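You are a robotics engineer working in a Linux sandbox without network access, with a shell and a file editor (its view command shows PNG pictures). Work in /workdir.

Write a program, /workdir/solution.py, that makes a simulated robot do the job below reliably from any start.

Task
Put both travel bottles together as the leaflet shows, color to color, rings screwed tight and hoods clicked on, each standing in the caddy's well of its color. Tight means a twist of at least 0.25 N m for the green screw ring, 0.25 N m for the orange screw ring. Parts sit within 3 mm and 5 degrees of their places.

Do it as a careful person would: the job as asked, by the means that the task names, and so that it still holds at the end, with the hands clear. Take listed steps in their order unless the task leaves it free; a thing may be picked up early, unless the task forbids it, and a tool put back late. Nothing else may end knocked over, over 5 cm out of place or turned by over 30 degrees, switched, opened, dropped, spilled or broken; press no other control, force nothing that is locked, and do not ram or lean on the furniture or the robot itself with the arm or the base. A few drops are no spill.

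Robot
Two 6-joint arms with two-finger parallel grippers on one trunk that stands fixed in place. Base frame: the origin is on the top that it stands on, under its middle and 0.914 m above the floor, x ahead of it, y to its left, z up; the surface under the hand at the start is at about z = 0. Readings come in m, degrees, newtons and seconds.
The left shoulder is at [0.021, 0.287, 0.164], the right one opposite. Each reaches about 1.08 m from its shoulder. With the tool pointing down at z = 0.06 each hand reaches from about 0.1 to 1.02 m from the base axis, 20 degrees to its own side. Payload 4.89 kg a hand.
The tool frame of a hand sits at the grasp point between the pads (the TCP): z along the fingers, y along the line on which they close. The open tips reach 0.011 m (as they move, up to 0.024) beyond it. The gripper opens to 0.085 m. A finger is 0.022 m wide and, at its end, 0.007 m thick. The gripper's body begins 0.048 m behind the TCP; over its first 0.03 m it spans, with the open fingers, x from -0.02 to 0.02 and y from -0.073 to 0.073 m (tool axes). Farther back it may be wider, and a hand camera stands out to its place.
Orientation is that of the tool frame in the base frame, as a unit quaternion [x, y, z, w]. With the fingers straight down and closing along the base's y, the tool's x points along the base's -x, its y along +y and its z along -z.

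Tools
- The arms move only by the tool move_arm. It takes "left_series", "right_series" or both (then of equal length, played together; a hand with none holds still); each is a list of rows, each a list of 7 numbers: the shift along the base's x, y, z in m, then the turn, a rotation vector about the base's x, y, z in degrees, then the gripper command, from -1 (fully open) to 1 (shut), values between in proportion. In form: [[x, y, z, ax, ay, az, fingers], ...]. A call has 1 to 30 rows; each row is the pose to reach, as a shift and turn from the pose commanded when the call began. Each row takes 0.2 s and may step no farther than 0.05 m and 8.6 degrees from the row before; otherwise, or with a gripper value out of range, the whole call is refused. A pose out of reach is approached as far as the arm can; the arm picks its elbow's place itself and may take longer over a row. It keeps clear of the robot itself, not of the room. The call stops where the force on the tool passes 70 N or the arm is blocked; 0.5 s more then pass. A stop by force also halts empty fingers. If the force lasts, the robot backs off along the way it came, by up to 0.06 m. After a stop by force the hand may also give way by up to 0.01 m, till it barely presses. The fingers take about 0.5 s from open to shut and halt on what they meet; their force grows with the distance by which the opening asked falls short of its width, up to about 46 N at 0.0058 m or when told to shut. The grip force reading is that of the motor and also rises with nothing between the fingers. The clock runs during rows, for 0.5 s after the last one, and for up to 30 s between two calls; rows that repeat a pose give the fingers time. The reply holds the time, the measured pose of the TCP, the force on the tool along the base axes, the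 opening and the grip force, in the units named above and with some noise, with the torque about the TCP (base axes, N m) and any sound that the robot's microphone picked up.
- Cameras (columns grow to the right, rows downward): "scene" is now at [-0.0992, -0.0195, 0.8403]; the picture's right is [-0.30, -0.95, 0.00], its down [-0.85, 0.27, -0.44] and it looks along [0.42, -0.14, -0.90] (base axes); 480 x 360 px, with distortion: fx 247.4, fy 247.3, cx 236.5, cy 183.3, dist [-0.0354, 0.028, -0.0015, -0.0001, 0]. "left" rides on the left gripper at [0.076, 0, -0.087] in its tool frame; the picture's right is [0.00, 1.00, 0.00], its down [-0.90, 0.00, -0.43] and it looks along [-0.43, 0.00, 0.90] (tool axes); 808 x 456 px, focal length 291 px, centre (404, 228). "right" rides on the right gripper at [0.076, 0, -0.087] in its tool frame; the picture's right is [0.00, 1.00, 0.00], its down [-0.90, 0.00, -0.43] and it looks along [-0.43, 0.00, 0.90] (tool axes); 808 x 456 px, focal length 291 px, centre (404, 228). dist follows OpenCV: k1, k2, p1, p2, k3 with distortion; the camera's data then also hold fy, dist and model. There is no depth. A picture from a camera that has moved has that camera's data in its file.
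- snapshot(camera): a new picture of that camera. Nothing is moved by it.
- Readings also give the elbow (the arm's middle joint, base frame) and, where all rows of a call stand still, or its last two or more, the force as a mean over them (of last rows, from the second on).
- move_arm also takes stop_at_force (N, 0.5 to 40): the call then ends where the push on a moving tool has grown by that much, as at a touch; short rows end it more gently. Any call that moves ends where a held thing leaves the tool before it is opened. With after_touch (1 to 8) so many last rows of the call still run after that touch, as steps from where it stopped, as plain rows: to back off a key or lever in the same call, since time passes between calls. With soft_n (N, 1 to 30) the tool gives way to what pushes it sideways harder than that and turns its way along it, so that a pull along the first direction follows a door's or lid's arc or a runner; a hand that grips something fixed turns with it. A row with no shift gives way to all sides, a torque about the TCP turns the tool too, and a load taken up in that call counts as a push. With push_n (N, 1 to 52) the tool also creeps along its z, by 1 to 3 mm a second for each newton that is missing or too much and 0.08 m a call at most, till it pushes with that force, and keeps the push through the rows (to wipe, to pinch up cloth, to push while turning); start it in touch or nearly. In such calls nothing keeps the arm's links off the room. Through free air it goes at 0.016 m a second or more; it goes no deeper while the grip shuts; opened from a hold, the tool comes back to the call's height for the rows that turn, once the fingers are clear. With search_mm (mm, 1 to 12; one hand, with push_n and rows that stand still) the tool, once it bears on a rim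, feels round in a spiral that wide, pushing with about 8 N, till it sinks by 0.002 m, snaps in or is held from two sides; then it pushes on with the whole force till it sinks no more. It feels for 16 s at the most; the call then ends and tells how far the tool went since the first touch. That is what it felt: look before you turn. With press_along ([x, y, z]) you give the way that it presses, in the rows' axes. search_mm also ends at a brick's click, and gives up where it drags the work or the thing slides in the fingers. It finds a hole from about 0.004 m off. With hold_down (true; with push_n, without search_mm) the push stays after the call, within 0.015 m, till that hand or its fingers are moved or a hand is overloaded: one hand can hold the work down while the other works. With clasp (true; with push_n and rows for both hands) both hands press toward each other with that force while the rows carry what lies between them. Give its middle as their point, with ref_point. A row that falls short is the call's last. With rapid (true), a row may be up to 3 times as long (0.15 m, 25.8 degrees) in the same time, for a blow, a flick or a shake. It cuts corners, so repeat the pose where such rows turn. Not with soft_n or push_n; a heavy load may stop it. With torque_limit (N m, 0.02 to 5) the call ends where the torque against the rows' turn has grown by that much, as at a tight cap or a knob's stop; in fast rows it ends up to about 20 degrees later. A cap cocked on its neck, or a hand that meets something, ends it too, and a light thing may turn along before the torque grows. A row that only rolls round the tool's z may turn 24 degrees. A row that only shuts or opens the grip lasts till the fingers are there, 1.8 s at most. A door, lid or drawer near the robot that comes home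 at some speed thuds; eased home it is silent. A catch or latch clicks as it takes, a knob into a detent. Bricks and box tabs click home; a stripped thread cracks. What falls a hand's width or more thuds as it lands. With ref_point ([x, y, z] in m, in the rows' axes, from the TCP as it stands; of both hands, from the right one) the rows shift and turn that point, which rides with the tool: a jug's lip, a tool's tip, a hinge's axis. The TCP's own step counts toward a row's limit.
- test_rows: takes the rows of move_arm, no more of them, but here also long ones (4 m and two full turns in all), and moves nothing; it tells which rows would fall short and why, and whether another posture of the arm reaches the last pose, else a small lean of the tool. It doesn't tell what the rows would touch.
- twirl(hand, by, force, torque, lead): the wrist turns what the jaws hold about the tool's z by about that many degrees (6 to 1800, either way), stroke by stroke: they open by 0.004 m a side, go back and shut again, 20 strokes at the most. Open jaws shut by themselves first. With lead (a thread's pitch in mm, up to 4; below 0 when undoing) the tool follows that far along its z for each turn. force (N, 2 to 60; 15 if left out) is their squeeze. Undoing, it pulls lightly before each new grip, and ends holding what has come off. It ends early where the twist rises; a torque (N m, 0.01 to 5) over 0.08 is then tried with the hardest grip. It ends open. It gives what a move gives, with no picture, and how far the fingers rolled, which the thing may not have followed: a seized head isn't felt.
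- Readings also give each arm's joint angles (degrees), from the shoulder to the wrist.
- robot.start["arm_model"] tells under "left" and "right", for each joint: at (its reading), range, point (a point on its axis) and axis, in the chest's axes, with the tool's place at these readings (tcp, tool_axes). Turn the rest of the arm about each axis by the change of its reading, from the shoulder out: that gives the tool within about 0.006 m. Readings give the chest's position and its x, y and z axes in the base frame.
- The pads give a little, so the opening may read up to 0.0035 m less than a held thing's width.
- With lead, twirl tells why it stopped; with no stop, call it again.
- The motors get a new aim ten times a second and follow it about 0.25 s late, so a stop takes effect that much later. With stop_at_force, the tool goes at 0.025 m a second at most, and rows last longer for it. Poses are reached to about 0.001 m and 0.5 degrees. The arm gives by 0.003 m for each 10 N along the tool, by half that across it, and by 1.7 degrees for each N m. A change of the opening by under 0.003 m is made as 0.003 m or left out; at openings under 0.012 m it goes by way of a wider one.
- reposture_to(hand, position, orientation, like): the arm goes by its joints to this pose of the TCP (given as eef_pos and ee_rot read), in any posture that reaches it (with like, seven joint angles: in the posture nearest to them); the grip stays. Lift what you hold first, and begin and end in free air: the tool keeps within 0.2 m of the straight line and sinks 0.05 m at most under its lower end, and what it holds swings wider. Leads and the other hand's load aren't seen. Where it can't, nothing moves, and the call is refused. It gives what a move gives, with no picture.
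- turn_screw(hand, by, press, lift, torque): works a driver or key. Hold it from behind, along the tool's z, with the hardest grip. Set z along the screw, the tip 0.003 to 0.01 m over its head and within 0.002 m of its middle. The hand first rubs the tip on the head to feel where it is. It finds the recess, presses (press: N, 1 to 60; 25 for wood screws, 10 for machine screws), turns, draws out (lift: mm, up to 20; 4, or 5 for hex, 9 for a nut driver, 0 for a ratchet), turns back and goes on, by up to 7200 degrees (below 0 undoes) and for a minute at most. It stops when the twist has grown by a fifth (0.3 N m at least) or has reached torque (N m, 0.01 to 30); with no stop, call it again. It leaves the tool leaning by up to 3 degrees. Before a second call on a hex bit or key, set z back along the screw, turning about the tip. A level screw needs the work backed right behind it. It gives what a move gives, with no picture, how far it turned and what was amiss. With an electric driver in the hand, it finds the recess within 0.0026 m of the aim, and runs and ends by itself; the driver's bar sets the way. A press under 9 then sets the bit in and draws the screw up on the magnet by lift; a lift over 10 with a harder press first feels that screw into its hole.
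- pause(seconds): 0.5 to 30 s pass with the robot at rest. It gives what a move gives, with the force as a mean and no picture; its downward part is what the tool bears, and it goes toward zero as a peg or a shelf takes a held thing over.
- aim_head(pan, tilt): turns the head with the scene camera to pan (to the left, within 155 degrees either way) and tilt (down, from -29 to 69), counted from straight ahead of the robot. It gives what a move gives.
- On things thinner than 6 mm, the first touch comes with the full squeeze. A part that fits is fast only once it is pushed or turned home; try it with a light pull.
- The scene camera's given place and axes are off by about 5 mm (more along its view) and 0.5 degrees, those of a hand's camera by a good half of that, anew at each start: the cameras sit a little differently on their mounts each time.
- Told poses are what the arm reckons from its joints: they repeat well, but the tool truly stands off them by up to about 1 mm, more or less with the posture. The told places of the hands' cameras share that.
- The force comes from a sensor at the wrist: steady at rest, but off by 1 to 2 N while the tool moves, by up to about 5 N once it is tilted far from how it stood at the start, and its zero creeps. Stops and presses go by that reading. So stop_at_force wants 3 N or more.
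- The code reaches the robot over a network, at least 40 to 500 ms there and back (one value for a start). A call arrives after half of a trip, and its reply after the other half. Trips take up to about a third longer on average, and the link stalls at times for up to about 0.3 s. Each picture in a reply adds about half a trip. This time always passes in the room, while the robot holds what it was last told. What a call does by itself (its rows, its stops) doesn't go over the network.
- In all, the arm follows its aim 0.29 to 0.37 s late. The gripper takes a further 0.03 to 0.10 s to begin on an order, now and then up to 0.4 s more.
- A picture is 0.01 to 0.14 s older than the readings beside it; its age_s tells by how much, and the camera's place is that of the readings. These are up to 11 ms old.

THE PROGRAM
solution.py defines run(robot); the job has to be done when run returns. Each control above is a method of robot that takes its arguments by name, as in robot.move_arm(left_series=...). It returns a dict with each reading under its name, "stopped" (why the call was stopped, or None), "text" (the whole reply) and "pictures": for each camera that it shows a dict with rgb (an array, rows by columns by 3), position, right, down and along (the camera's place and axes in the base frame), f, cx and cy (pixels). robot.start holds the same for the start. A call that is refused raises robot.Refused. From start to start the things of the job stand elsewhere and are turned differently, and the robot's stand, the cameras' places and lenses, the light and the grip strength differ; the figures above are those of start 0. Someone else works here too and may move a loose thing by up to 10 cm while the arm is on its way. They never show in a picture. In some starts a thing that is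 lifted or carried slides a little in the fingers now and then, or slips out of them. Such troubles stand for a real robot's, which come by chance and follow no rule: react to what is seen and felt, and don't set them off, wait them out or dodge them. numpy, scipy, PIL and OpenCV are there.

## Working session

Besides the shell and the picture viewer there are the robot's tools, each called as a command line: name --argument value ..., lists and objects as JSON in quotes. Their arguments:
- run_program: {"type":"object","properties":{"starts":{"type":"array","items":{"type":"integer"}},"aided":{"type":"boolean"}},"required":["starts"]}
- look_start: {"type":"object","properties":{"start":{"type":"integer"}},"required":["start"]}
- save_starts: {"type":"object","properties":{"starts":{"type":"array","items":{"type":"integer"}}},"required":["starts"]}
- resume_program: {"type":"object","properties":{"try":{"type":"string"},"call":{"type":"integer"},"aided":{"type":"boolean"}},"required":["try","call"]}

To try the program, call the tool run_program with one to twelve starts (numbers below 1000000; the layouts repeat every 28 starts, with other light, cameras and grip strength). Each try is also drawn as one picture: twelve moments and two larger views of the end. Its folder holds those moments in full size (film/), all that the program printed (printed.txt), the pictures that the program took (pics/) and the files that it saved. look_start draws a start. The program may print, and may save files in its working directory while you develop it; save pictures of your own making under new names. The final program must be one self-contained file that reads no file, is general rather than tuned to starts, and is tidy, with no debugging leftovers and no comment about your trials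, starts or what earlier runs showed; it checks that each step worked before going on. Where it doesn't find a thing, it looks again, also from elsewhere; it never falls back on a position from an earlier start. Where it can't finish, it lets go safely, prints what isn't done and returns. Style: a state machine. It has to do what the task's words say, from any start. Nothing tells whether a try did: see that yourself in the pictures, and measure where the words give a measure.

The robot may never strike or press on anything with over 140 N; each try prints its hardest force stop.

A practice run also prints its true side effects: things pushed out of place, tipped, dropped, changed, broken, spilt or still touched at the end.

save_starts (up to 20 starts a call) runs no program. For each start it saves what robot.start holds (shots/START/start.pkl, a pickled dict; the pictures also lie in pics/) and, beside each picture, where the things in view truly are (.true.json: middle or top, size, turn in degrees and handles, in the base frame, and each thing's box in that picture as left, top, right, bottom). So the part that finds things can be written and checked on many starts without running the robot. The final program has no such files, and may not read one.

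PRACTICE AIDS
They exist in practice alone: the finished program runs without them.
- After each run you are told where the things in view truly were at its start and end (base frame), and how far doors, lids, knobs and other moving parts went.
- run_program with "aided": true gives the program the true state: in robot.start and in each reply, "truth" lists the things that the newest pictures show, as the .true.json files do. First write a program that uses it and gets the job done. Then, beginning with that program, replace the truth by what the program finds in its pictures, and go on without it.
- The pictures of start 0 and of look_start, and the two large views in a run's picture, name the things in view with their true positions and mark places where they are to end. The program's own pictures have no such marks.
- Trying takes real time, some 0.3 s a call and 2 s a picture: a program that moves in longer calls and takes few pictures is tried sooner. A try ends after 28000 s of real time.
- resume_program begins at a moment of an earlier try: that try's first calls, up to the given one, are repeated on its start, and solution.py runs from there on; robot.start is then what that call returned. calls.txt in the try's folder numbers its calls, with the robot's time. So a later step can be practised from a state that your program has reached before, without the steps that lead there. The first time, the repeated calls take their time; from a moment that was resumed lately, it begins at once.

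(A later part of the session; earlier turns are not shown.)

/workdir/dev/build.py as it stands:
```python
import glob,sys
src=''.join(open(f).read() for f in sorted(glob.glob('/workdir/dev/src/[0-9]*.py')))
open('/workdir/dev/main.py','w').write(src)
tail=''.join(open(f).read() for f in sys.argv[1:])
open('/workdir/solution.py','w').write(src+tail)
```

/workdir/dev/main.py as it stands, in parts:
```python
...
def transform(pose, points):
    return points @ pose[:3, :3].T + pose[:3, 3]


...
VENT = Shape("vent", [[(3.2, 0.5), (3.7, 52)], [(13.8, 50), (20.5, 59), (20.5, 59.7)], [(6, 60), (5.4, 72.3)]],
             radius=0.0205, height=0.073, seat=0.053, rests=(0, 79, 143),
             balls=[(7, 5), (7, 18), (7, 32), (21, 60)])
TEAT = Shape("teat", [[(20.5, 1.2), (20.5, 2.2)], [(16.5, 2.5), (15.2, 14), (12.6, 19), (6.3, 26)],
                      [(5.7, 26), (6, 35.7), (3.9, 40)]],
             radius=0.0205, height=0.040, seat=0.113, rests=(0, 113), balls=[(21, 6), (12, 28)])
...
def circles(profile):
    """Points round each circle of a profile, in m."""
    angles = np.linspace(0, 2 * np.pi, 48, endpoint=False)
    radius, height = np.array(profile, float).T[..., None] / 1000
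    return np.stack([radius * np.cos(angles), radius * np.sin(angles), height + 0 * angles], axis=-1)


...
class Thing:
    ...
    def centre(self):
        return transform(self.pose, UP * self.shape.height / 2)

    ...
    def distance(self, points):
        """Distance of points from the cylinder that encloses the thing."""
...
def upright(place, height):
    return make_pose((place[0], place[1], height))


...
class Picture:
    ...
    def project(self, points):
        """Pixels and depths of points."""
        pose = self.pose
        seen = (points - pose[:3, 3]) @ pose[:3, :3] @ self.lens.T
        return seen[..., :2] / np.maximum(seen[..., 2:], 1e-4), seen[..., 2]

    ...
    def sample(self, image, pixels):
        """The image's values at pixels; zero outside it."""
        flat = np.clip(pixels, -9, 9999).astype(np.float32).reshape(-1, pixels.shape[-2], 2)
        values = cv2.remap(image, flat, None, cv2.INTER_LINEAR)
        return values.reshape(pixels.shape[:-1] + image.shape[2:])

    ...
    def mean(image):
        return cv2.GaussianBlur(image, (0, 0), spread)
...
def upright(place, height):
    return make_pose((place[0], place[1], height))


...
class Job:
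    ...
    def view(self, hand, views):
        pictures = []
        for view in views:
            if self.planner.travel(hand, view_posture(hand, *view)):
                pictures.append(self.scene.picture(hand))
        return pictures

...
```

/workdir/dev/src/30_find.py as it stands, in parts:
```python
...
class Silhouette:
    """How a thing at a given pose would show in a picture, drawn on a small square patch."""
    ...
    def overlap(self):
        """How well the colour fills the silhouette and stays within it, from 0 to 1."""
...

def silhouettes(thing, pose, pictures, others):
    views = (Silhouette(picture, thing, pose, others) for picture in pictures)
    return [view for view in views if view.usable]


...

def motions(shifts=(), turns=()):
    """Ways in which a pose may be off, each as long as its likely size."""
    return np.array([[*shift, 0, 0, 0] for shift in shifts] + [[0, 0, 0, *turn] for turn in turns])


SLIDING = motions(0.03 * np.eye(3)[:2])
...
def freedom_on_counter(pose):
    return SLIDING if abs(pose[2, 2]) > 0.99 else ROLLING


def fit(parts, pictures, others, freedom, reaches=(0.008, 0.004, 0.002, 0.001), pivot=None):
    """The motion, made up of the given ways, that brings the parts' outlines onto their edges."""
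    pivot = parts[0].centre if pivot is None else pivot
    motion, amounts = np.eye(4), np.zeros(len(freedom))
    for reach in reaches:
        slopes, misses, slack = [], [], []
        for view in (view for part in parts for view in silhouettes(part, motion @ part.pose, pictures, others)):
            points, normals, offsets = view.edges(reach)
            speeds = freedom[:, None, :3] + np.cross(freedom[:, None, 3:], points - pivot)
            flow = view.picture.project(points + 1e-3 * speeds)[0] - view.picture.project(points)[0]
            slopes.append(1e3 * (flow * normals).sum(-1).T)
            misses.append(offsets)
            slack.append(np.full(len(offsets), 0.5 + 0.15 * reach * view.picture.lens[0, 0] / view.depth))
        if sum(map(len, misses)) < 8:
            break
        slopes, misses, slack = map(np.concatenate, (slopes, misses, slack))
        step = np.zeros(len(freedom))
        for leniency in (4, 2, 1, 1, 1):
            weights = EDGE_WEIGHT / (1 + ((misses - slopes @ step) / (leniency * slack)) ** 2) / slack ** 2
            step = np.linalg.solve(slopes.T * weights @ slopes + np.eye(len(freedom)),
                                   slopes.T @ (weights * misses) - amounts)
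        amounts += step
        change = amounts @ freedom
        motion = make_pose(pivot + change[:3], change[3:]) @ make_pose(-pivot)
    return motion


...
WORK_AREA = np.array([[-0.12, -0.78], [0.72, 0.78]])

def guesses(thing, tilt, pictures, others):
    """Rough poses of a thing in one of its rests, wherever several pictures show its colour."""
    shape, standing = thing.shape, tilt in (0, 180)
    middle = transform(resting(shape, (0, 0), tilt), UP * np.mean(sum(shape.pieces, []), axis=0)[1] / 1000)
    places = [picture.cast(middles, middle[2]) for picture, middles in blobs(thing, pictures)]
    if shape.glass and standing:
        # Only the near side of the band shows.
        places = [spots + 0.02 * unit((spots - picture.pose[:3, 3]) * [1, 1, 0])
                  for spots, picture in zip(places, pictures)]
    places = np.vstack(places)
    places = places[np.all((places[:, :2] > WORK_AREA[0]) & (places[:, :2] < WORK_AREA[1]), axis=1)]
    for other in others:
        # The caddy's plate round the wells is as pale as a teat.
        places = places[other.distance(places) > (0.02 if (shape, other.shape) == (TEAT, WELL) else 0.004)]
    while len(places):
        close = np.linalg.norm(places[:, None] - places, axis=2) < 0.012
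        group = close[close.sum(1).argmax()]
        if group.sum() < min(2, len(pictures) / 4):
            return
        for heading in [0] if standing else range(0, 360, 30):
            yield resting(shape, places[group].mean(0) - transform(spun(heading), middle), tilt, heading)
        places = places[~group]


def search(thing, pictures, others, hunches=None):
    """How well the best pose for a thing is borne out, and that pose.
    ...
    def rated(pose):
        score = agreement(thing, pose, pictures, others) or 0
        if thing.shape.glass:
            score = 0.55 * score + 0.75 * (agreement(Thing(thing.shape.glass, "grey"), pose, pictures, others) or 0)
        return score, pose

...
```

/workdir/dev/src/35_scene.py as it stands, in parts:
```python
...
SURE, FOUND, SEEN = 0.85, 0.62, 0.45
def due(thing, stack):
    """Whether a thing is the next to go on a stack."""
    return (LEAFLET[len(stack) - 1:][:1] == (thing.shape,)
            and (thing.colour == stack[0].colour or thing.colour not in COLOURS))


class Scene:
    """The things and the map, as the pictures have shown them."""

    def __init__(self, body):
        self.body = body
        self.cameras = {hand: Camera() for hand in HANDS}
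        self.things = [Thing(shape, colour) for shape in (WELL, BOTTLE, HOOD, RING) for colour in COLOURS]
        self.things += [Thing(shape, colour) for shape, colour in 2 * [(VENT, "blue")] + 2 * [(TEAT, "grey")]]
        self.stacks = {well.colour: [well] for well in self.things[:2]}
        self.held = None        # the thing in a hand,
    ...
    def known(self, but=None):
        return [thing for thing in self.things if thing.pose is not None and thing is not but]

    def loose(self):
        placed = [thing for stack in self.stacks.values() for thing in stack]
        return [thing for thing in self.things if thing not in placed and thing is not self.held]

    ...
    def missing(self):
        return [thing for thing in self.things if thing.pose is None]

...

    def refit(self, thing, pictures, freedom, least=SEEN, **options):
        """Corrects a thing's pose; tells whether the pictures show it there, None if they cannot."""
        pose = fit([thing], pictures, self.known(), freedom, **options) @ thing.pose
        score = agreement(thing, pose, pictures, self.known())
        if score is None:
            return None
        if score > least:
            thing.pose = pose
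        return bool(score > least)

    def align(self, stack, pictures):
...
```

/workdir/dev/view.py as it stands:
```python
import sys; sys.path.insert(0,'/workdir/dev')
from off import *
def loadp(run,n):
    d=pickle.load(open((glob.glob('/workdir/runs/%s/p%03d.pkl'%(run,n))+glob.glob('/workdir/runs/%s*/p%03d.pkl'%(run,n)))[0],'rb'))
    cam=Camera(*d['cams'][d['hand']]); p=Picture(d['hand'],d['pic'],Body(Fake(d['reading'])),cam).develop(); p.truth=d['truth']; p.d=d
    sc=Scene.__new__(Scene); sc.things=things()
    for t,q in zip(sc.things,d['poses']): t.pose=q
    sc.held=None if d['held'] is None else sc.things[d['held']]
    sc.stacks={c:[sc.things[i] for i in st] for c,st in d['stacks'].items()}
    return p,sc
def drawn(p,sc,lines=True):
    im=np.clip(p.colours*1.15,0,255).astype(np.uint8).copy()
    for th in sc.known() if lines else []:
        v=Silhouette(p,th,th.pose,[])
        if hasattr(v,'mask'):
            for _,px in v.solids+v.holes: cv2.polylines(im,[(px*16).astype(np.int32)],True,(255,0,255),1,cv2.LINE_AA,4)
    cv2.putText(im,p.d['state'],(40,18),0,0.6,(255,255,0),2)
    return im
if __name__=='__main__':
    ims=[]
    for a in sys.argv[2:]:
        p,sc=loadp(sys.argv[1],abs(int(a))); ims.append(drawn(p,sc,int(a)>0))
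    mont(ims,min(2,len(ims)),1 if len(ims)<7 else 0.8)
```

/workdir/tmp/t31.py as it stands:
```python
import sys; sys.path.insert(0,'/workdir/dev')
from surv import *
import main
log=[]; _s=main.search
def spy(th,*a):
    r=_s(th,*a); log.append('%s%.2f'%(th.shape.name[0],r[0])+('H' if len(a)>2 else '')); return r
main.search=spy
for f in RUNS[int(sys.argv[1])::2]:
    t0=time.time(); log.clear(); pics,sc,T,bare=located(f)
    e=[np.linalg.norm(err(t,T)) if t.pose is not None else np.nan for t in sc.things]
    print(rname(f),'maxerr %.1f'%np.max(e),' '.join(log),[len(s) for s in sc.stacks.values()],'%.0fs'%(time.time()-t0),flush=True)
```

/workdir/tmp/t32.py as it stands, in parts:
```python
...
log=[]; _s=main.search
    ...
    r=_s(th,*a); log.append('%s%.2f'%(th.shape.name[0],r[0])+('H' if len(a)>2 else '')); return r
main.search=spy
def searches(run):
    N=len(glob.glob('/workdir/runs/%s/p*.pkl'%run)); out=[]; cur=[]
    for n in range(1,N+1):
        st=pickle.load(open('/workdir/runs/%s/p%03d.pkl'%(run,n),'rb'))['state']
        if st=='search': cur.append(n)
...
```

View /workdir/tmp/m.png

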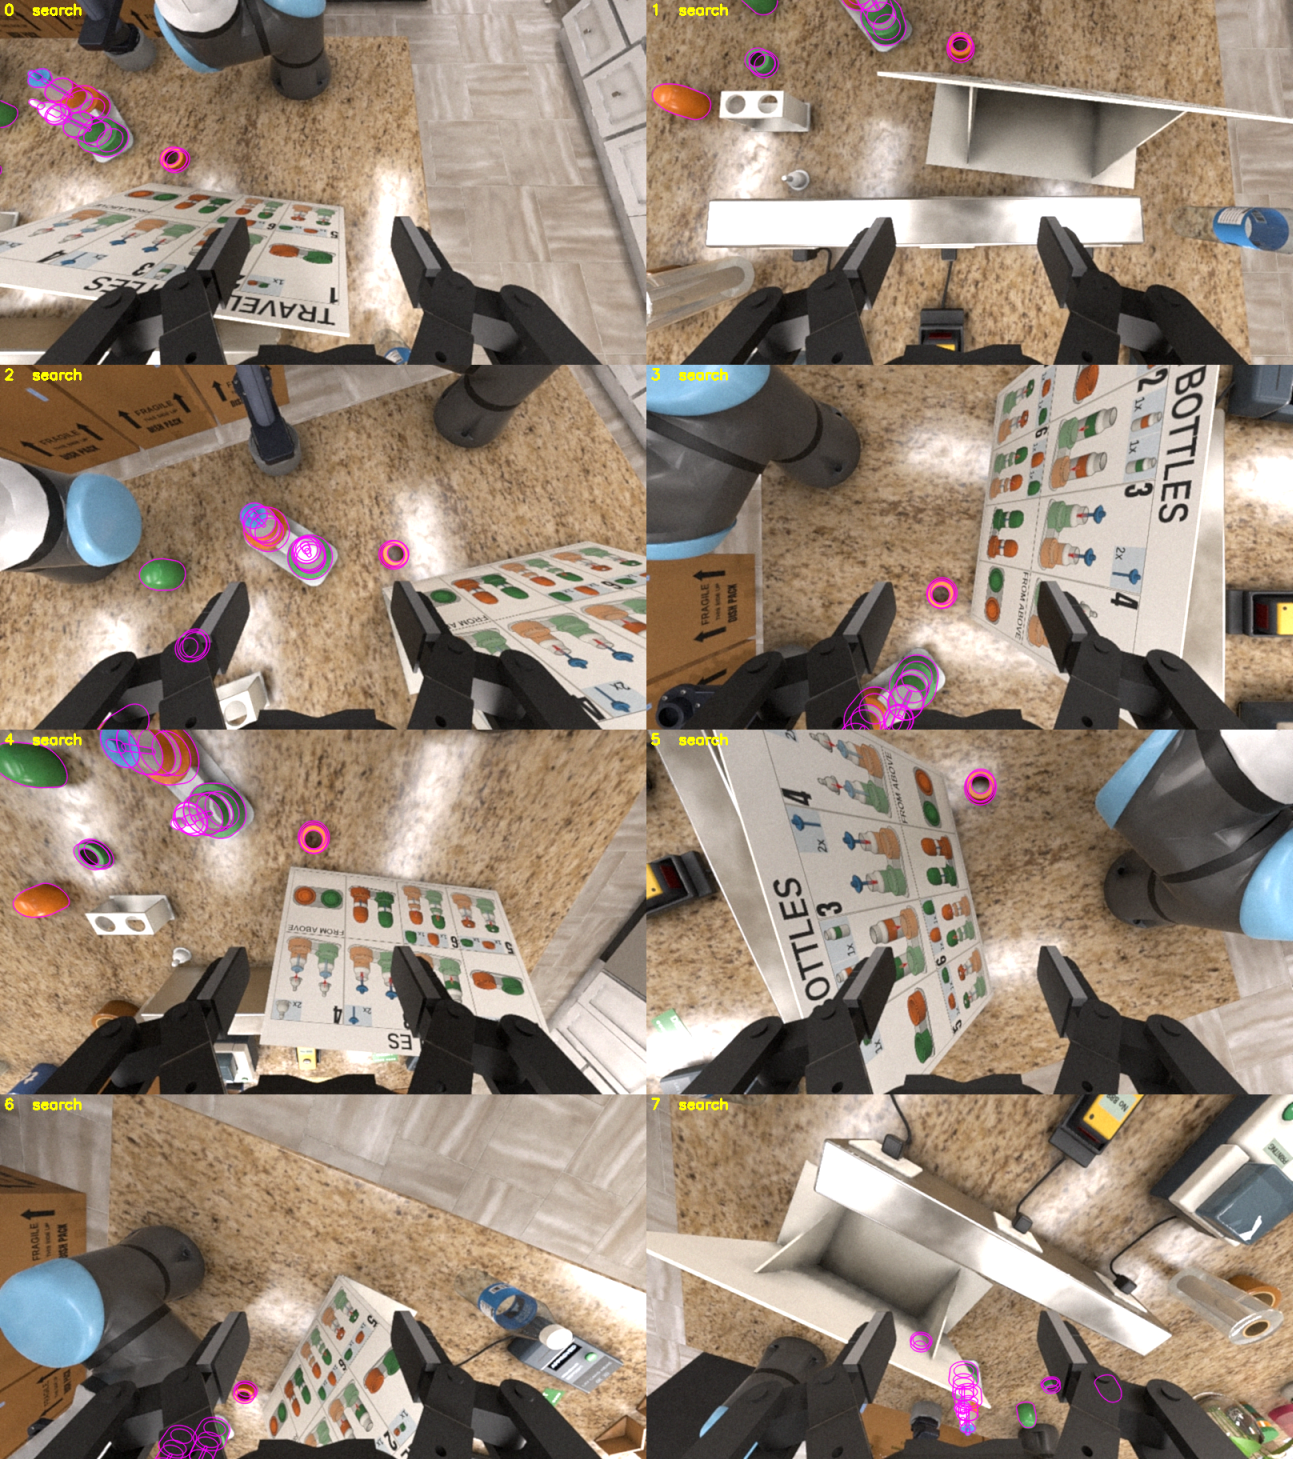

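```bash
cd /workdir && python3 - <<'E'
p='dev/src/30_find.py'; s=open(p).read()
a=s.index('def silhouettes('); b=s.index('def motions(')
s=s[:a]+'''def silhouettes(parts, picture, others, motion):
    views = (Silhouette(picture, part, motion @ part.pose, others) for part in parts)
    return [view for view in views if view.usable]


def agreement(parts, pictures, others, motion=np.eye(4)):
    """How well the better half of the pictures agrees with the moved parts; None if none would show them."""
    scores = []
    for views in filter(None, (silhouettes(parts, picture, others, motion) for picture in pictures)):
        areas = [view.shown / view.zoom ** 2 for view in views]
        scores.append(np.average([view.overlap() for view in views], weights=areas))
    return np.mean(sorted(scores)[-max(2, (len(scores) + 1) // 2):]) if scores else None


'''+s[b:]
s=s.replace("for view in (view for part in parts for view in silhouettes(part, motion @ part.pose, pictures, others)):","for view in (view for picture in pictures for view in silhouettes(parts, picture, others, motion)):")
s=s.replace('''        score = agreement(thing, pose, pictures, others) or 0
        if thing.shape.glass:
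            score = 0.55 * score + 0.75 * (agreement(Thing(thing.shape.glass, "grey"), pose, pictures, others) or 0)
''','''        score = agreement([Thing(thing.shape, thing.colour, pose)], pictures, others) or 0
        if thing.shape.glass:
            score = 0.55 * score + 0.75 * (agreement([Thing(thing.shape.glass, "grey", pose)], pictures, others) or 0)
''')
s=s.replace('''def guesses(''','''def well_places(well, pictures):
    """The few places at which the pictures show most of a well's rim."""
    grid = np.mgrid[WORK_AREA[0, 0]:WORK_AREA[1, 0]:0.006, WORK_AREA[0, 1]:WORK_AREA[1, 1]:0.006]
    places = np.column_stack([*grid.reshape(2, -1), np.zeros(grid[0].size)])
    rings = circles([(35, 36), (52, 0)])[:, ::4]
    votes = 0
    for picture in pictures:
        rim, around = (picture.sample(np.clip(picture.tones[well.colour], 0, 1), picture.project(places[:, None] + ring)[0])
                       for ring in rings)
        votes = votes + np.maximum(rim.mean(1) - 0.5 * around.mean(1), 0) ** 2
    votes[votes < ndimage.maximum_filter(votes.reshape(grid[0].shape), 7).ravel()] = 0
    return places[np.argsort(-votes)[:4]]


def guesses(''')
open(p,'w').write(s)

p='dev/src/35_scene.py'; s=open(p).read()
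a=s.index('    def refit(self')
s=s[:a]+'''    def match(self, parts, pictures, freedom, **options):
        """The motion that fits parts to the pictures, and the agreement with them then."""
        motion = fit(parts, pictures, self.known(), freedom, **options)
        return motion, agreement(parts, pictures, self.known(), motion)

    def refit(self, thing, pictures, least=SEEN):
        """Corrects where a loose thing lies; tells whether the pictures show it, None if they cannot."""
        motion, score = self.match([thing], pictures, freedom_on_counter(thing.pose))
        if score and score > least:
            thing.pose = motion @ thing.pose
        return score and score > least

    def align(self, stack, pictures):
        """Corrects where a stack stands, and returns the pictures' agreement with it."""
        marks = stack[:2] + [part for part in stack[2:][-1:] if part.shape is not TEAT]
        motion, score = self.match(marks, pictures, SLIDING)
        if score and score > SEEN:
            put(stack, transform(motion, stack[0].centre))
        return score or 0

    def sits(self, thing, base, pictures):
        """Whether the pictures show a thing squarely on the part under it."""
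        put([thing], base.centre)
        if thing.shape is TEAT:
            # Pale on pale shows badly, but a teat in its place hides the vent's blue disc.
            disc = transform(base.pose, circles([(17, 59.7)]))
            blue = [np.mean(picture.sample(picture.tones["blue"], picture.project(disc)[0]) > 0.5)
                    for picture in pictures]
            return max(blue) < 0.3 and (agreement([thing], pictures, self.known()) or 0) > 0.3
        motion, score = self.match([thing], pictures, SLIDING)
        return (score or 0) > SEEN and np.linalg.norm(motion[:3, 3]) < 0.003

    def find_stack(self, stack, pictures):
        well, found = stack[0], []
        for place in well_places(well, pictures):
            well.pose = upright(place, 0)
            put(stack, place)
            found.append((self.align(stack, pictures), well.centre))
        score, place = max(found, key=lambda pair: pair[0])
        put(stack, place)
        if score < FOUND:
            well.pose = None

    def find_doubtful(self, thing, pictures):
        """Accepts a less than sure find of a thing: in its place, askew on its stack, or on the counter."""
        stacks = [stack for stack in self.stacks.values() if due(thing, stack)]
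        places = [upright(stack[0].centre, thing.shape.seat) for stack in stacks]
        for stack, thing.pose in zip(stacks, places):
            if self.sits(thing, stack[-1], pictures):
                stack.append(thing)
                return
        score, pose = search(thing, pictures, self.known(but=thing), places)
        thing.pose = pose if score > FOUND else None

    def locate(self, pictures, thorough):
        """Finds what is missing or no longer where it was; doubtful finds count only when `thorough`."""
        stacks = self.stacks.values()
        for stack in stacks:
            if stack[0].pose is None or self.align(stack, pictures) < FOUND:
                self.find_stack(stack, pictures)
        if any(stack[0].pose is None for stack in stacks):
            return
        for thing in self.loose():
            if thing.pose is not None and self.refit(thing, pictures, FOUND) is not None:
                if not self.refit(thing, pictures, FOUND):
                    thing.pose = None
        for thing in self.missing():
            score, pose = search(thing, pictures, self.known())
            thing.pose = pose if score > SURE else None
        for thing in self.missing() if thorough else []:
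            self.find_doubtful(thing, pictures)
        # A falling part may have knocked an unfastened one off its stack.
        for stack in stacks if not self.missing() and not any(map(self.under, self.loose())) else []:
            if stack[-1].shape in (VENT, TEAT) and not self.sits(stack[-1], stack[-2], pictures):
                stack.pop().pose = None


'''
s=s.replace('''            if thing.pose is not None and self.refit(thing, pictures, FOUND) is not None:
                if not self.refit(thing, pictures, FOUND):
                    thing.pose = None
''','''            if thing.pose is not None and self.refit(thing, pictures, FOUND) is False:
                thing.pose = None
''').replace('''        if score and score > least:
            thing.pose = motion @ thing.pose
        return score and score > least
''','''        if score is None:
            return None
        if score > least:
            thing.pose = motion @ thing.pose
        return bool(score > least)
''')
s=s.replace('''class Scene:
''','''def put(parts, place):
    """Stands parts upright over a place, each at its height."""
    for part in parts:
        part.pose = upright(place, part.pose[2, 3])


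class Scene:
''')
open(p,'w').write(s)
E
python3 dev/build.py dev/tail_log.py; python3 - <<'E'
s=open('/workdir/tmp/t32.py').read()
s=s.replace("main.search=spy","""main.search=spy
_a=Scene.align
def al(self,st,p):
    r=_a(self,st,p); log.append('A%.2f'%r); return r
Scene.align=al""")
open('/workdir/tmp/t32.py','w').write(s)
s=open('/workdir/tmp/t31.py').read()
s=s.replace("main.search=spy","""main.search=spy
_a=Scene.align
def al(self,st,p):
    r=_a(self,st,p); log.append('A%.2f'%r); return r
Scene.align=al""")
open('/workdir/tmp/t31.py','w').write(s)
E
python3 tmp/t32.py 022_start1 022_start19 022_start3 022_start6 022_start9;  rm -f tmp/loc_*.pkl; (timeout 400 python3 tmp/t31.py 0 > tmp/a.txt 2>&1 & timeout 400 python3 tmp/t31.py 1 > tmp/b.txt 2>&1; wait; cat tmp/a.txt tmp/b.txt | cut -c1-100)
```

```text
022_start1 23 8 plain A0.90 A0.91 b1.07 [1, 1] err [1. 0. 1. 1. 1. 1. 1. 1. 1. 1. 0. 0.] [('green bottle', 90, -131)] 1s
Traceback (most recent call last):
  File "/workdir/tmp/t31.py", line 13, in <module>
    t0=time.time(); log.clear(); pics,sc,T,bare=located(f)
                                                ~~~~~~~^^^
  File "/workdir/dev/surv.py", line 22, in located
    sc.locate(pics,True); pickle.dump(([t.pose for t in sc.things],np.packbits(np.array(bare_counter
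    ~~~~~~~~~^^^^^^^^^^^
  File "/workdir/dev/main.py", line 1060, in locate
    self.find_stack(stack, pictures)
    ~~~~~~~~~~~~~~~^^^^^^^^^^^^^^^^^
  File "/workdir/dev/main.py", line 1035, in find_stack
    for place in well_places(well, pictures):
                 ~~~~~~~~~~~^^^^^^^^^^^^^^^^
  File "/workdir/dev/main.py", line 816, in well_places
    rim, around = (picture.sample(np.clip(picture.tones[well.colour], 0, 1), picture.project(places[
    ^^^^^^^^^^^
  File "/workdir/dev/main.py", line 816, in <genexpr>
    rim, around = (picture.sample(np.clip(picture.tones[well.colour], 0, 1), picture.project(places[
                   ~~~~~~~~~~~~~~^^^^^^^^^^^^^^^^^^^^^^^^^^^^^^^^^^^^^^^^^^^^^^^^^^^^^^^^^^^^^^^^^^^
  File "/workdir/dev/main.py", line 491, in sample
    values = cv2.remap(image, flat, None, cv2.INTER_LINEAR)
cv2.error: OpenCV(4.12.0) /io/opencv/modules/imgproc/src/imgwarp.cpp:1713: error: (-215:Assertion fa

Traceback (most recent call last):
  File "/workdir/tmp/t31.py", line 13, in <module>
    t0=time.time(); log.clear(); pics,sc,T,bare=located(f)
                                                ~~~~~~~^^^
  File "/workdir/dev/surv.py", line 22, in located
    sc.locate(pics,True); pickle.dump(([t.pose for t in sc.things],np.packbits(np.array(bare_counter
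    ~~~~~~~~~^^^^^^^^^^^
  File "/workdir/dev/main.py", line 1060, in locate
    self.find_stack(stack, pictures)
    ~~~~~~~~~~~~~~~^^^^^^^^^^^^^^^^^
  File "/workdir/dev/main.py", line 1035, in find_stack
    for place in well_places(well, pictures):
                 ~~~~~~~~~~~^^^^^^^^^^^^^^^^
  File "/workdir/dev/main.py", line 816, in well_places
    rim, around = (picture.sample(np.clip(picture.tones[well.colour], 0, 1), picture.project(places[
    ^^^^^^^^^^^
  File "/workdir/dev/main.py", line 816, in <genexpr>
    rim, around = (picture.sample(np.clip(picture.tones[well.colour], 0, 1), picture.project(places[
                   ~~~~~~~~~~~~~~^^^^^^^^^^^^^^^^^^^^^^^^^^^^^^^^^^^^^^^^^^^^^^^^^^^^^^^^^^^^^^^^^^^
  File "/workdir/dev/main.py", line 491, in sample
    values = cv2.remap(image, flat, None, cv2.INTER_LINEAR)
cv2.error: OpenCV(4.12.0) /io/opencv/modules/imgproc/src/imgwarp.cpp:1713: error: (-215:Assertion fa
Traceback (most recent call last):
  File "/workdir/tmp/t32.py", line 31, in <module>
    sc.locate(pics,True)
    ~~~~~~~~~^^^^^^^^^^^
  File "/workdir/dev/main.py", line 1060, in locate
    self.find_stack(stack, pictures)
    ~~~~~~~~~~~~~~~^^^^^^^^^^^^^^^^^
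  File "/workdir/dev/main.py", line 1035, in find_stack
    for place in well_places(well, pictures):
                 ~~~~~~~~~~~^^^^^^^^^^^^^^^^
  File "/workdir/dev/main.py", line 816, in well_places
    rim, around = (picture.sample(np.clip(picture.tones[well.colour], 0, 1), picture.project(places[:, None] + ring)[0])
    ^^^^^^^^^^^
  File "/workdir/dev/main.py", line 816, in <genexpr>
    rim, around = (picture.sample(np.clip(picture.tones[well.colour], 0, 1), picture.project(places[:, None] + ring)[0])
                   ~~~~~~~~~~~~~~^^^^^^^^^^^^^^^^^^^^^^^^^^^^^^^^^^^^^^^^^^^^^^^^^^^^^^^^^^^^^^^^^^^^^^^^^^^^^^^^^^^^^^^
  File "/workdir/dev/main.py", line 491, in sample
    values = cv2.remap(image, flat, None, cv2.INTER_LINEAR)
cv2.error: OpenCV(4.12.0) /io/opencv/modules/imgproc/src/imgwarp.cpp:1713: error: (-215:Assertion failed) dst.cols < SHRT_MAX && dst.rows < SHRT_MAX && src.cols < SHRT_MAX && src.rows < SHRT_MAX in function 'remap'
```

```bash
cd /workdir && sed -i 's/WORK_AREA\[1, 0\]:0.006, WORK_AREA\[0, 1\]:WORK_AREA\[1, 1\]:0.006/WORK_AREA[1, 0]:0.008, WORK_AREA[0, 1]:WORK_AREA[1, 1]:0.008/' dev/src/30_find.py && python3 dev/build.py dev/tail_log.py; python3 tmp/t32.py 022_start1 022_start19 022_start3 022_start6 022_start9 2>&1 | tail -22;  rm -f tmp/loc_*.pkl; (timeout 400 python3 tmp/t31.py 0 > tmp/a.txt 2>&1 & timeout 400 python3 tmp/t31.py 1 > tmp/b.txt 2>&1; wait; cat tmp/a.txt tmp/b.txt | cut -c1-85 | tail -25)
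```

```text
022_start1 23 8 plain A0.90 A0.91 b1.07 [1, 1] err [1. 0. 1. 1. 1. 1. 1. 1. 1. 1. 0. 0.] [('green bottle', 90, -131)] 1s
022_start1 23 8 wells A0.14 A0.97 A0.00 A0.26 A0.22 A0.19 A0.91 A0.02 A0.28 A0.09 b1.07 [1, 1] err [1. 0. 1. 1. 1. 1. 1. 1. 1. 1. 0. 0.] [('green bottle', 90, -131)] 2s
022_start1 23 8 top A0.90 A0.91 b1.07 [1, 1] err [1. 0. 1. 1. 1. 1. 1. 1. 1. 1. 0. 0.] [('green bottle', 90, -131)] 1s
022_start1 32 8 plain A0.84 A0.94 b0.98 [1, 1] err [1. 1. 1. 1. 1. 1. 1. 1. 1. 1. 1. 1.] [('green bottle', 90, -131)] 1s
022_start1 32 8 wells A0.18 A0.89 A0.53 A0.00 A0.01 A0.28 A0.94 A0.17 A0.43 A0.19 b0.98 [1, 1] err [1. 1. 1. 1. 1. 1. 1. 1. 1. 1. 1. 1.] [('green bottle', 90, -131)] 2s
022_start1 32 8 top A0.84 A0.94 b0.98 [1, 1] err [1. 1. 1. 1. 1. 1. 1. 1. 1. 1. 1. 1.] [('green bottle', 90, -131)] 1s
022_start19 72 8 plain A0.92 A0.88 h0.95 [6, 5] err [2. 2. 2. 2. 2. 1. 2. 2. 3. 3. 2. 3.] [('orange hood', 0, 0)] 1s
022_start19 72 8 wells A0.16 A0.86 A0.34 A0.29 A0.14 A0.17 A0.89 A0.33 A0.11 A0.18 h0.95 [6, 5] err [2. 1. 1. 1. 1. 1. 1. 1. 1. 2. 2. 2.] [('orange hood', 0, 0)] 2s
022_start19 72 8 top A0.74 A0.86 h0.28 h0.95 r0.46 [6, 5] err [2. 2. 1. 2. 1. 1. 1. 6. 2. 3. 2. 3.] [('orange hood', 0, 0)] 1s
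022_start3 20 8 plain A0.95 A0.83 b1.05 [1, 1] err [1. 2. 2. 2. 2. 2. 1. 1. 2. 2. 2. 1.] [('green bottle', 0, 0)] 1s
022_start3 20 8 wells A0.18 A0.95 A0.00 A0.28 A0.17 A0.13 A0.83 A0.01 A0.27 A0.27 b1.05 [1, 1] err [1. 2. 2. 2. 2. 2. 1. 1. 2. 2. 2. 1.] [('green bottle', 0, 0)] 1s
022_start3 20 8 top A0.95 A0.83 b1.05 [1, 1] err [1. 2. 2. 2. 2. 2. 1. 1. 2. 2. 2. 1.] [('green bottle', 0, 0)] 1s
022_start6 52 8 plain A0.95 A0.92 r0.96 [4, 4] err [0. 1. 1. 1. 1. 0. 1. 1. 1. 1. 1. 1.] [('green ring', 0, 0)] 1s
022_start6 52 8 wells A0.16 A0.94 A0.27 A0.23 A0.16 A0.15 A0.90 A0.93 A0.51 A0.18 r0.96 [4, 4] err [  0. 242.   1. 242.   1.   0.   1.   1. 180.   1. 180.   0.] [('green ring', 0, 0)] 2s
022_start6 52 8 top A0.74 A0.46 A0.46 A0.50 A0.43 A0.11 [3, 3] err [  0.  nan   1. 242.   1.   0.  nan   1. 180.   1.  nan  nan] [] 1s
022_start9 45 8 plain A0.94 A0.85 t0.00 t0.03H [4, 3] err [ 1.  1.  1.  1.  0.  0.  1.  2.  1.  2.  1. nan] [] 0s
022_start9 45 8 wells A0.05 A0.94 A0.85 A0.35 A0.16 A0.03 A0.84 A0.49 A0.33 A0.07 t0.00 t0.03H [4, 3] err [ 2.  1.  1.  1.  0.  0.  1.  2.  1.  2.  1. nan] [] 1s
022_start9 45 8 top A0.83 A0.88 v0.00 t0.00 t0.00 t0.03H [4, 3] err [ 1.  1.  1.  1.  0.  0.  1.  2.  1.  2.  1. nan] [] 0s
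017_start0 maxerr 1.0 A0.95 A0.52 A0.28 A0.32 A0.95 A0.50 A0.31 A0.23 b0.91 b0.90 h0.
018_start3 maxerr 1.8 A0.95 A0.52 A0.31 A0.23 A0.92 A0.47 A0.26 A0.21 b1.02 b0.92 h0.
018_start5 maxerr 1.8 A0.97 A0.43 A0.33 A0.20 A0.94 A0.53 A0.28 A0.20 b1.09 b1.01 h0.
018_start7 maxerr 1.6 A0.97 A0.51 A0.31 A0.17 A0.94 A0.50 A0.32 A0.26 b0.96 b0.97 h0.
018_start11 maxerr 1.0 A0.96 A0.54 A0.25 A0.29 A0.93 A0.48 A0.31 A0.31 b1.04 b0.99 h0
018_start21 maxerr 1.6 A0.96 A0.57 A0.46 A0.45 A0.88 A0.47 A0.45 A0.42 b0.93 b0.87 h0
018_start26 maxerr 2.0 A0.97 A0.56 A0.47 A0.32 A0.95 A0.46 A0.24 A0.21 b1.06 b0.92 h0
022_start1 maxerr 1.6 A0.91 A0.53 A0.44 A0.27 A0.91 A0.45 A0.34 A0.20 b1.00 b0.86 h0.
022_start3 maxerr 1.9 A0.94 A0.50 A0.32 A0.19 A0.91 A0.45 A0.27 A0.22 b1.01 b0.92 h0.
022_start5 maxerr 1.9 A0.97 A0.49 A0.28 A0.15 A0.93 A0.50 A0.41 A0.25 b1.08 b1.00 h0.
022_start7 maxerr 1.6 A0.97 A0.53 A0.31 A0.48 A0.94 A0.53 A0.31 A0.27 b0.96 b0.97 h0.
022_start10 maxerr 1.6 A0.95 A0.44 A0.43 A0.39 A0.95 A0.49 A0.41 A0.21 b0.98 b0.98 h0
022_start19 maxerr 1.9 A0.95 A0.46 A0.32 A0.17 A0.92 A0.46 A0.38 A0.18 b1.01 b0.95 h0
018_start1 maxerr 1.3 A0.93 A0.51 A0.27 A0.36 A0.92 A0.42 A0.30 A0.48 b0.99 b0.87 h0.
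018_start4 maxerr 2.1 A0.96 A0.48 A0.49 A0.28 A0.94 A0.46 A0.34 A0.42 b1.12 b0.96 h0.
018_start6 maxerr 1.1 A0.97 A0.64 A0.32 A0.20 A0.94 A0.59 A0.53 A0.20 b1.05 b0.96 h0.
018_start8 maxerr 1.3 A0.95 A0.47 A0.27 A0.18 A0.91 A0.53 A0.26 A0.23 b0.90 b0.88 h0.
018_start19 maxerr 1.9 A0.96 A0.41 A0.22 A0.48 A0.91 A0.46 A0.37 A0.18 b1.02 b0.93 h0
018_start25 maxerr 1.4 A0.96 A0.46 A0.25 A0.39 A0.86 A0.59 A0.27 A0.29 b0.95 b0.90 h0
022_start0 maxerr 0.8 A0.96 A0.51 A0.33 A0.28 A0.94 A0.57 A0.35 A0.23 b0.92 b0.90 h0.
022_start2 maxerr 1.3 A0.90 A0.47 A0.30 A0.31 A0.91 A0.55 A0.27 A0.17 b1.01 b0.98 h0.
022_start4 maxerr 1.9 A0.95 A0.51 A0.48 A0.30 A0.93 A0.44 A0.31 A0.22 b1.11 b0.95 h0.
022_start6 maxerr 1.1 A0.97 A0.69 A0.31 A0.22 A0.93 A0.59 A0.50 A0.23 b1.02 b0.96 h0.
022_start9 maxerr 1.6 A0.98 A0.44 A0.27 A0.22 A0.90 A0.51 A0.28 A0.25 b0.99 b0.95 h0.
022_start12 maxerr 1.3 A0.97 A0.67 A0.27 A0.17 A0.95 A0.48 A0.24 A0.29 b0.98 b1.05 h0
```

```bash
cd /workdir && python3 dev/view.py 022_start6 52 53 54 55 56 57 58 59 && cat > tmp/t33.py <<'E'
import sys; sys.path.insert(0,'/workdir/dev')
from surv import *
pics=[loadp('022_start6',n)[0] for n in range(52,60)]; sc=loadp('022_start6',52)[1]
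st=sc.stacks['orange']; print(st[0].centre)
for place in [st[0].centre.copy(),*well_places(st[0],pics)]:
    put(st,place); a=sc.align(st,pics)
    print(place,round(a,2),[[ (round(v.overlap(),2),int(v.shown/v.zoom**2)) for v in silhouettes(st[:2],p,sc.known(),np.eye(4))] for p in pics])
print([(str(t),t.centre.round(3)) for t in sc.known()])
E
python3 tmp/t33.py
```

```text
[0.1927 0.0101 0.019 ]
[0.1927 0.0101 0.019 ] 0.91 [[(np.float64(0.94), 580)], [], [(np.float64(0.91), 839), (np.float64(0.79), 148)], [], [(np.float64(0.74), 1633), (np.float64(0.99), 560)], [], [], [(np.float64(0.84), 159)]]
[0.192 0.012 0.   ] 0.9 [[(np.float64(0.94), 580)], [], [(np.float64(0.91), 839), (np.float64(0.79), 148)], [], [(np.float64(0.74), 1633), (np.float64(0.99), 560)], [], [], [(np.float64(0.84), 159)]]
[ 0.24  -0.228  0.   ] 0.93 [[(np.float64(0.01), 477), (np.float64(0.9), 422)], [(np.float64(0.02), 605), (np.float64(0.95), 529)], [(np.float64(0.01), 905), (np.float64(0.98), 427)], [(np.float64(0.06), 728), (np.float64(0.93), 186)], [(np.float64(0.0), 1243), (np.float64(0.8), 146)], [(np.float64(0.0), 798), (np.float64(0.94), 375)], [], []]
[0.2   0.268 0.   ] 0.51 [[], [(np.float64(0.0), 734)], [(np.float64(0.16), 1112), (np.float64(0.48), 597)], [], [(np.float64(0.0), 1363), (np.float64(0.39), 1554)], [], [], [(np.float64(0.0), 225), (np.float64(0.62), 212)]]
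[0.168 0.3   0.   ] 0.18 [[], [], [(np.float64(0.23), 1119), (np.float64(0.5), 662)], [], [(np.float64(0.22), 1603), (np.float64(0.77), 589)], [], [], [(np.float64(0.34), 220), (np.float64(0.0), 204)]]
[('green well', array([ 0.269, -0.054,  0.019])), ('orange well', array([0.168, 0.3  , 0.019])), ('green bottle', array([ 0.27 , -0.054,  0.058])), ('orange bottle', array([0.168, 0.3  , 0.058])), ('green hood', array([ 0.052, -0.279,  0.028])), ('orange hood', array([ 0.228, -0.237,  0.028])), ('orange ring', array([0.176, 0.304, 0.01 ])), ('blue vent', array([0.168, 0.3  , 0.09 ])), ('blue vent', array([ 0.27 , -0.054,  0.09 ])), ('grey teat', array([0.168, 0.3  , 0.133])), ('grey teat', array([ 0.27 , -0.054,  0.133]))]
```

View /workdir/tmp/m.png

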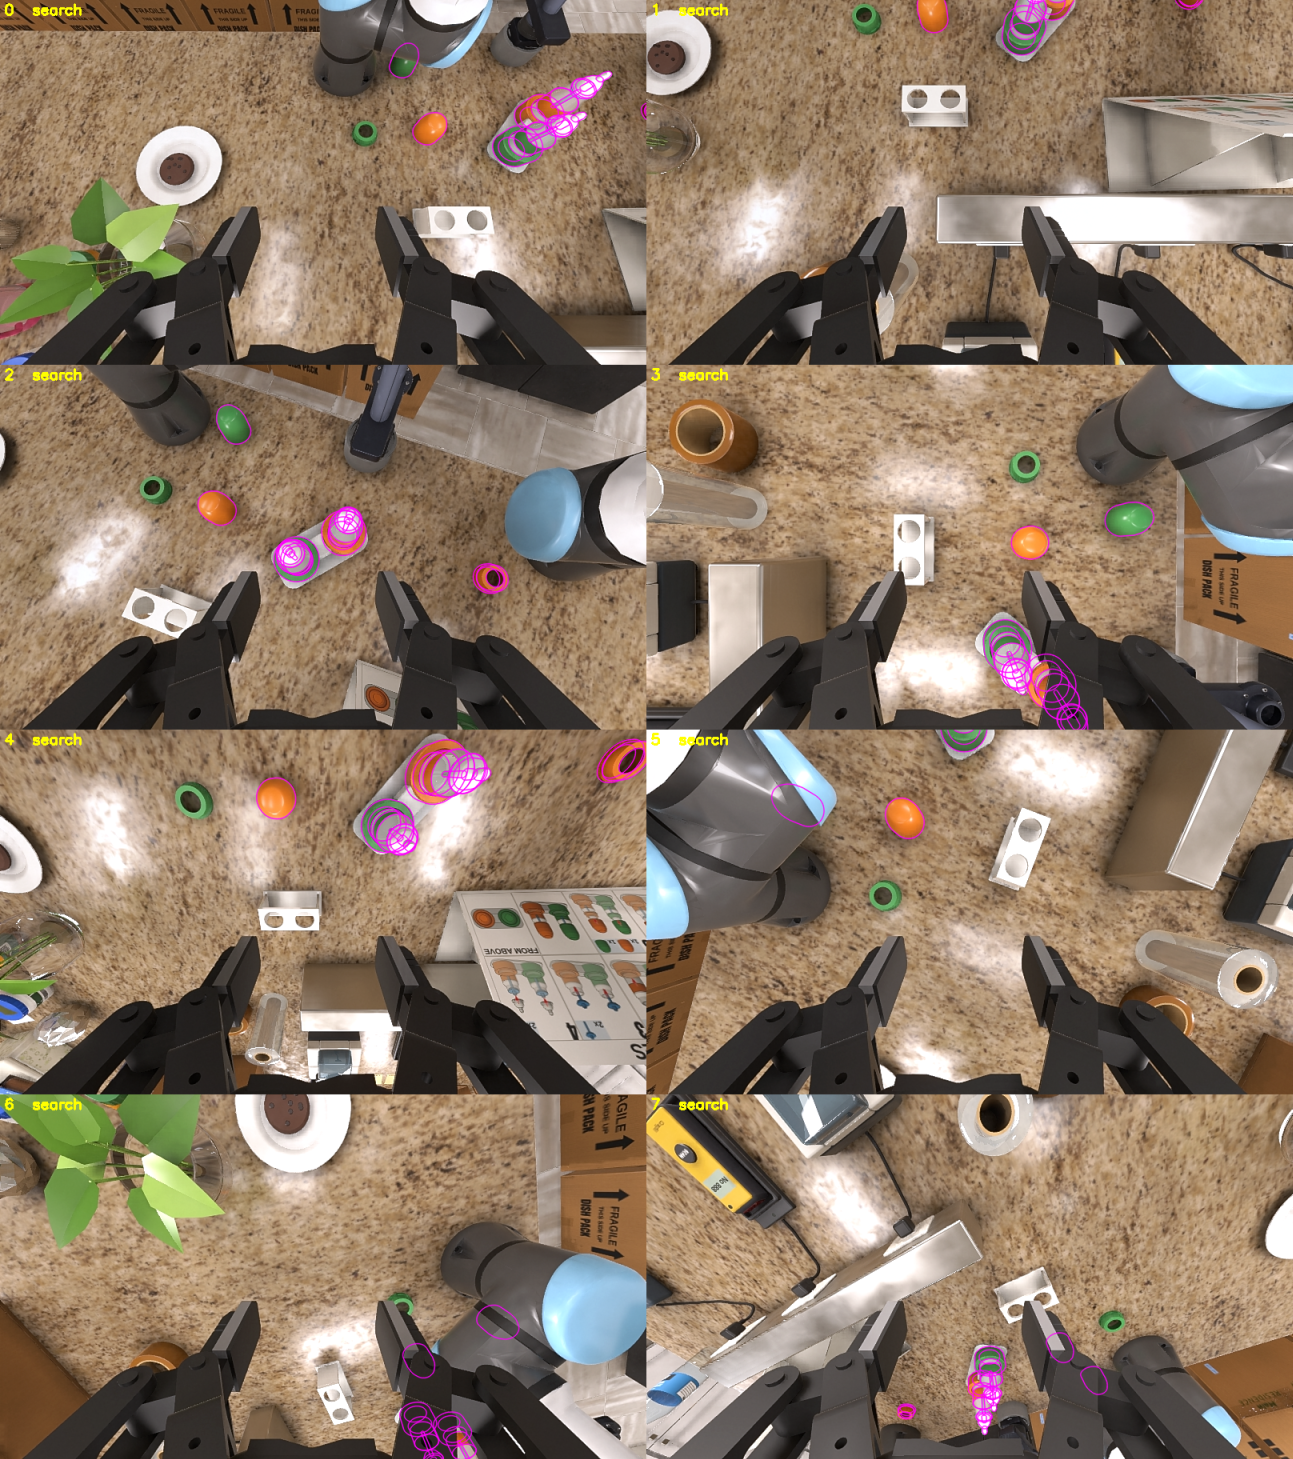

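```bash
cd /workdir && python3 - <<'E'
p='dev/src/30_find.py'; s=open(p).read()
a=s.index('def well_places('); b=s.index('def guesses(')
s=s[:a]+'''def well_places(well, pictures, others):
    """The few free places at which the pictures show most of a well's rim."""
    grid = np.mgrid[WORK_AREA[0, 0]:WORK_AREA[1, 0]:0.008, WORK_AREA[0, 1]:WORK_AREA[1, 1]:0.008]
    places = np.column_stack([*grid.reshape(2, -1), np.zeros(grid[0].size)])
    votes = np.zeros(len(places))
    for picture in pictures:
        tone = np.clip(picture.tones[well.colour], 0, 1)
        rim, around = (picture.sample(tone, picture.project(places[:, None] + ring[::4])[0]).mean(1)
                       for ring in circles([(35, 36), (52, 0)]))
        votes += np.maximum(rim - 0.5 * around, 0) ** 2
    for other in others:
        votes[other.distance(places) < 0.02] = 0
    votes[votes < ndimage.maximum_filter(votes.reshape(grid[0].shape), 7).ravel()] = 0
    return places[np.argsort(-votes)[:4]]


'''+s[b:]
open(p,'w').write(s)
p='dev/src/35_scene.py'; s=open(p).read()
s=s.replace('''    def align(self, stack, pictures):
        """Corrects where a stack stands, and returns the pictures' agreement with it."""
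        marks = stack[:2] + [part for part in stack[2:][-1:] if part.shape is not TEAT]
''','''    def align(self, stack, pictures, with_top=False):
        """Corrects where a stack stands, and returns the pictures' agreement with it."""
        marks = stack[:2] + [part for part in stack[2:][-1:] if with_top and part.shape is not TEAT]
''')
s=s.replace("for place in well_places(well, pictures):","for place in well_places(well, pictures, [thing for thing in self.loose() if thing.pose is not None]):")
open(p,'w').write(s)
E
python3 dev/build.py dev/tail_log.py; python3 tmp/t32.py 022_start19 022_start6 022_start9 2>&1 | tail -22
```

```text
022_start19 72 8 plain A0.93 A0.86 h0.95 [6, 5] err [1. 2. 1. 2. 1. 1. 1. 2. 2. 3. 1. 3.] [('orange hood', 0, 0)] 1s
022_start19 72 8 wells A0.19 A0.80 A0.43 A0.36 A0.16 A0.18 A0.87 A0.51 A0.18 A0.21 h0.95 [6, 5] err [2. 1. 1. 1. 1. 1. 1. 1. 1. 2. 1. 2.] [('orange hood', 0, 0)] 2s
022_start19 72 8 top A0.84 A0.86 h0.28 h0.95 r0.46 [6, 5] err [1. 2. 1. 2. 1. 1. 1. 6. 2. 3. 2. 3.] [('orange hood', 0, 0)] 1s
022_start6 52 8 plain A0.95 A0.92 r0.96 [4, 4] err [0. 1. 1. 1. 1. 0. 1. 1. 1. 1. 1. 1.] [('green ring', 0, 0)] 1s
022_start6 52 8 wells A0.16 A0.94 A0.23 A0.16 A0.17 A0.15 A0.90 A0.19 A0.15 A0.13 r0.96 [4, 4] err [0. 1. 1. 1. 1. 0. 1. 1. 1. 1. 1. 0.] [('green ring', 0, 0)] 2s
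022_start6 52 8 top A0.95 A0.91 r0.96 t0.00 t0.00 [4, 4] err [0. 1. 1. 1. 1. 0. 1. 1. 1. 1. 1. 1.] [('green ring', 0, 0)] 1s
022_start9 45 8 plain A0.94 A0.89 t0.00 t0.03H [4, 3] err [ 1.  1.  1.  1.  0.  0.  1.  2.  1.  2.  1. nan] [] 0s
022_start9 45 8 wells A0.05 A0.94 A0.39 A0.16 A0.12 A0.08 A0.90 A0.27 A0.13 A0.13 t0.00 t0.03H [4, 3] err [ 2.  1.  1.  1.  0.  0.  1.  2.  1.  2.  1. nan] [] 1s
022_start9 45 8 top A0.94 A0.88 v0.00 t0.00 t0.00 t0.03H [4, 3] err [ 1.  1.  1.  1.  0.  0.  1.  2.  1.  2.  1. nan] [] 1s
```

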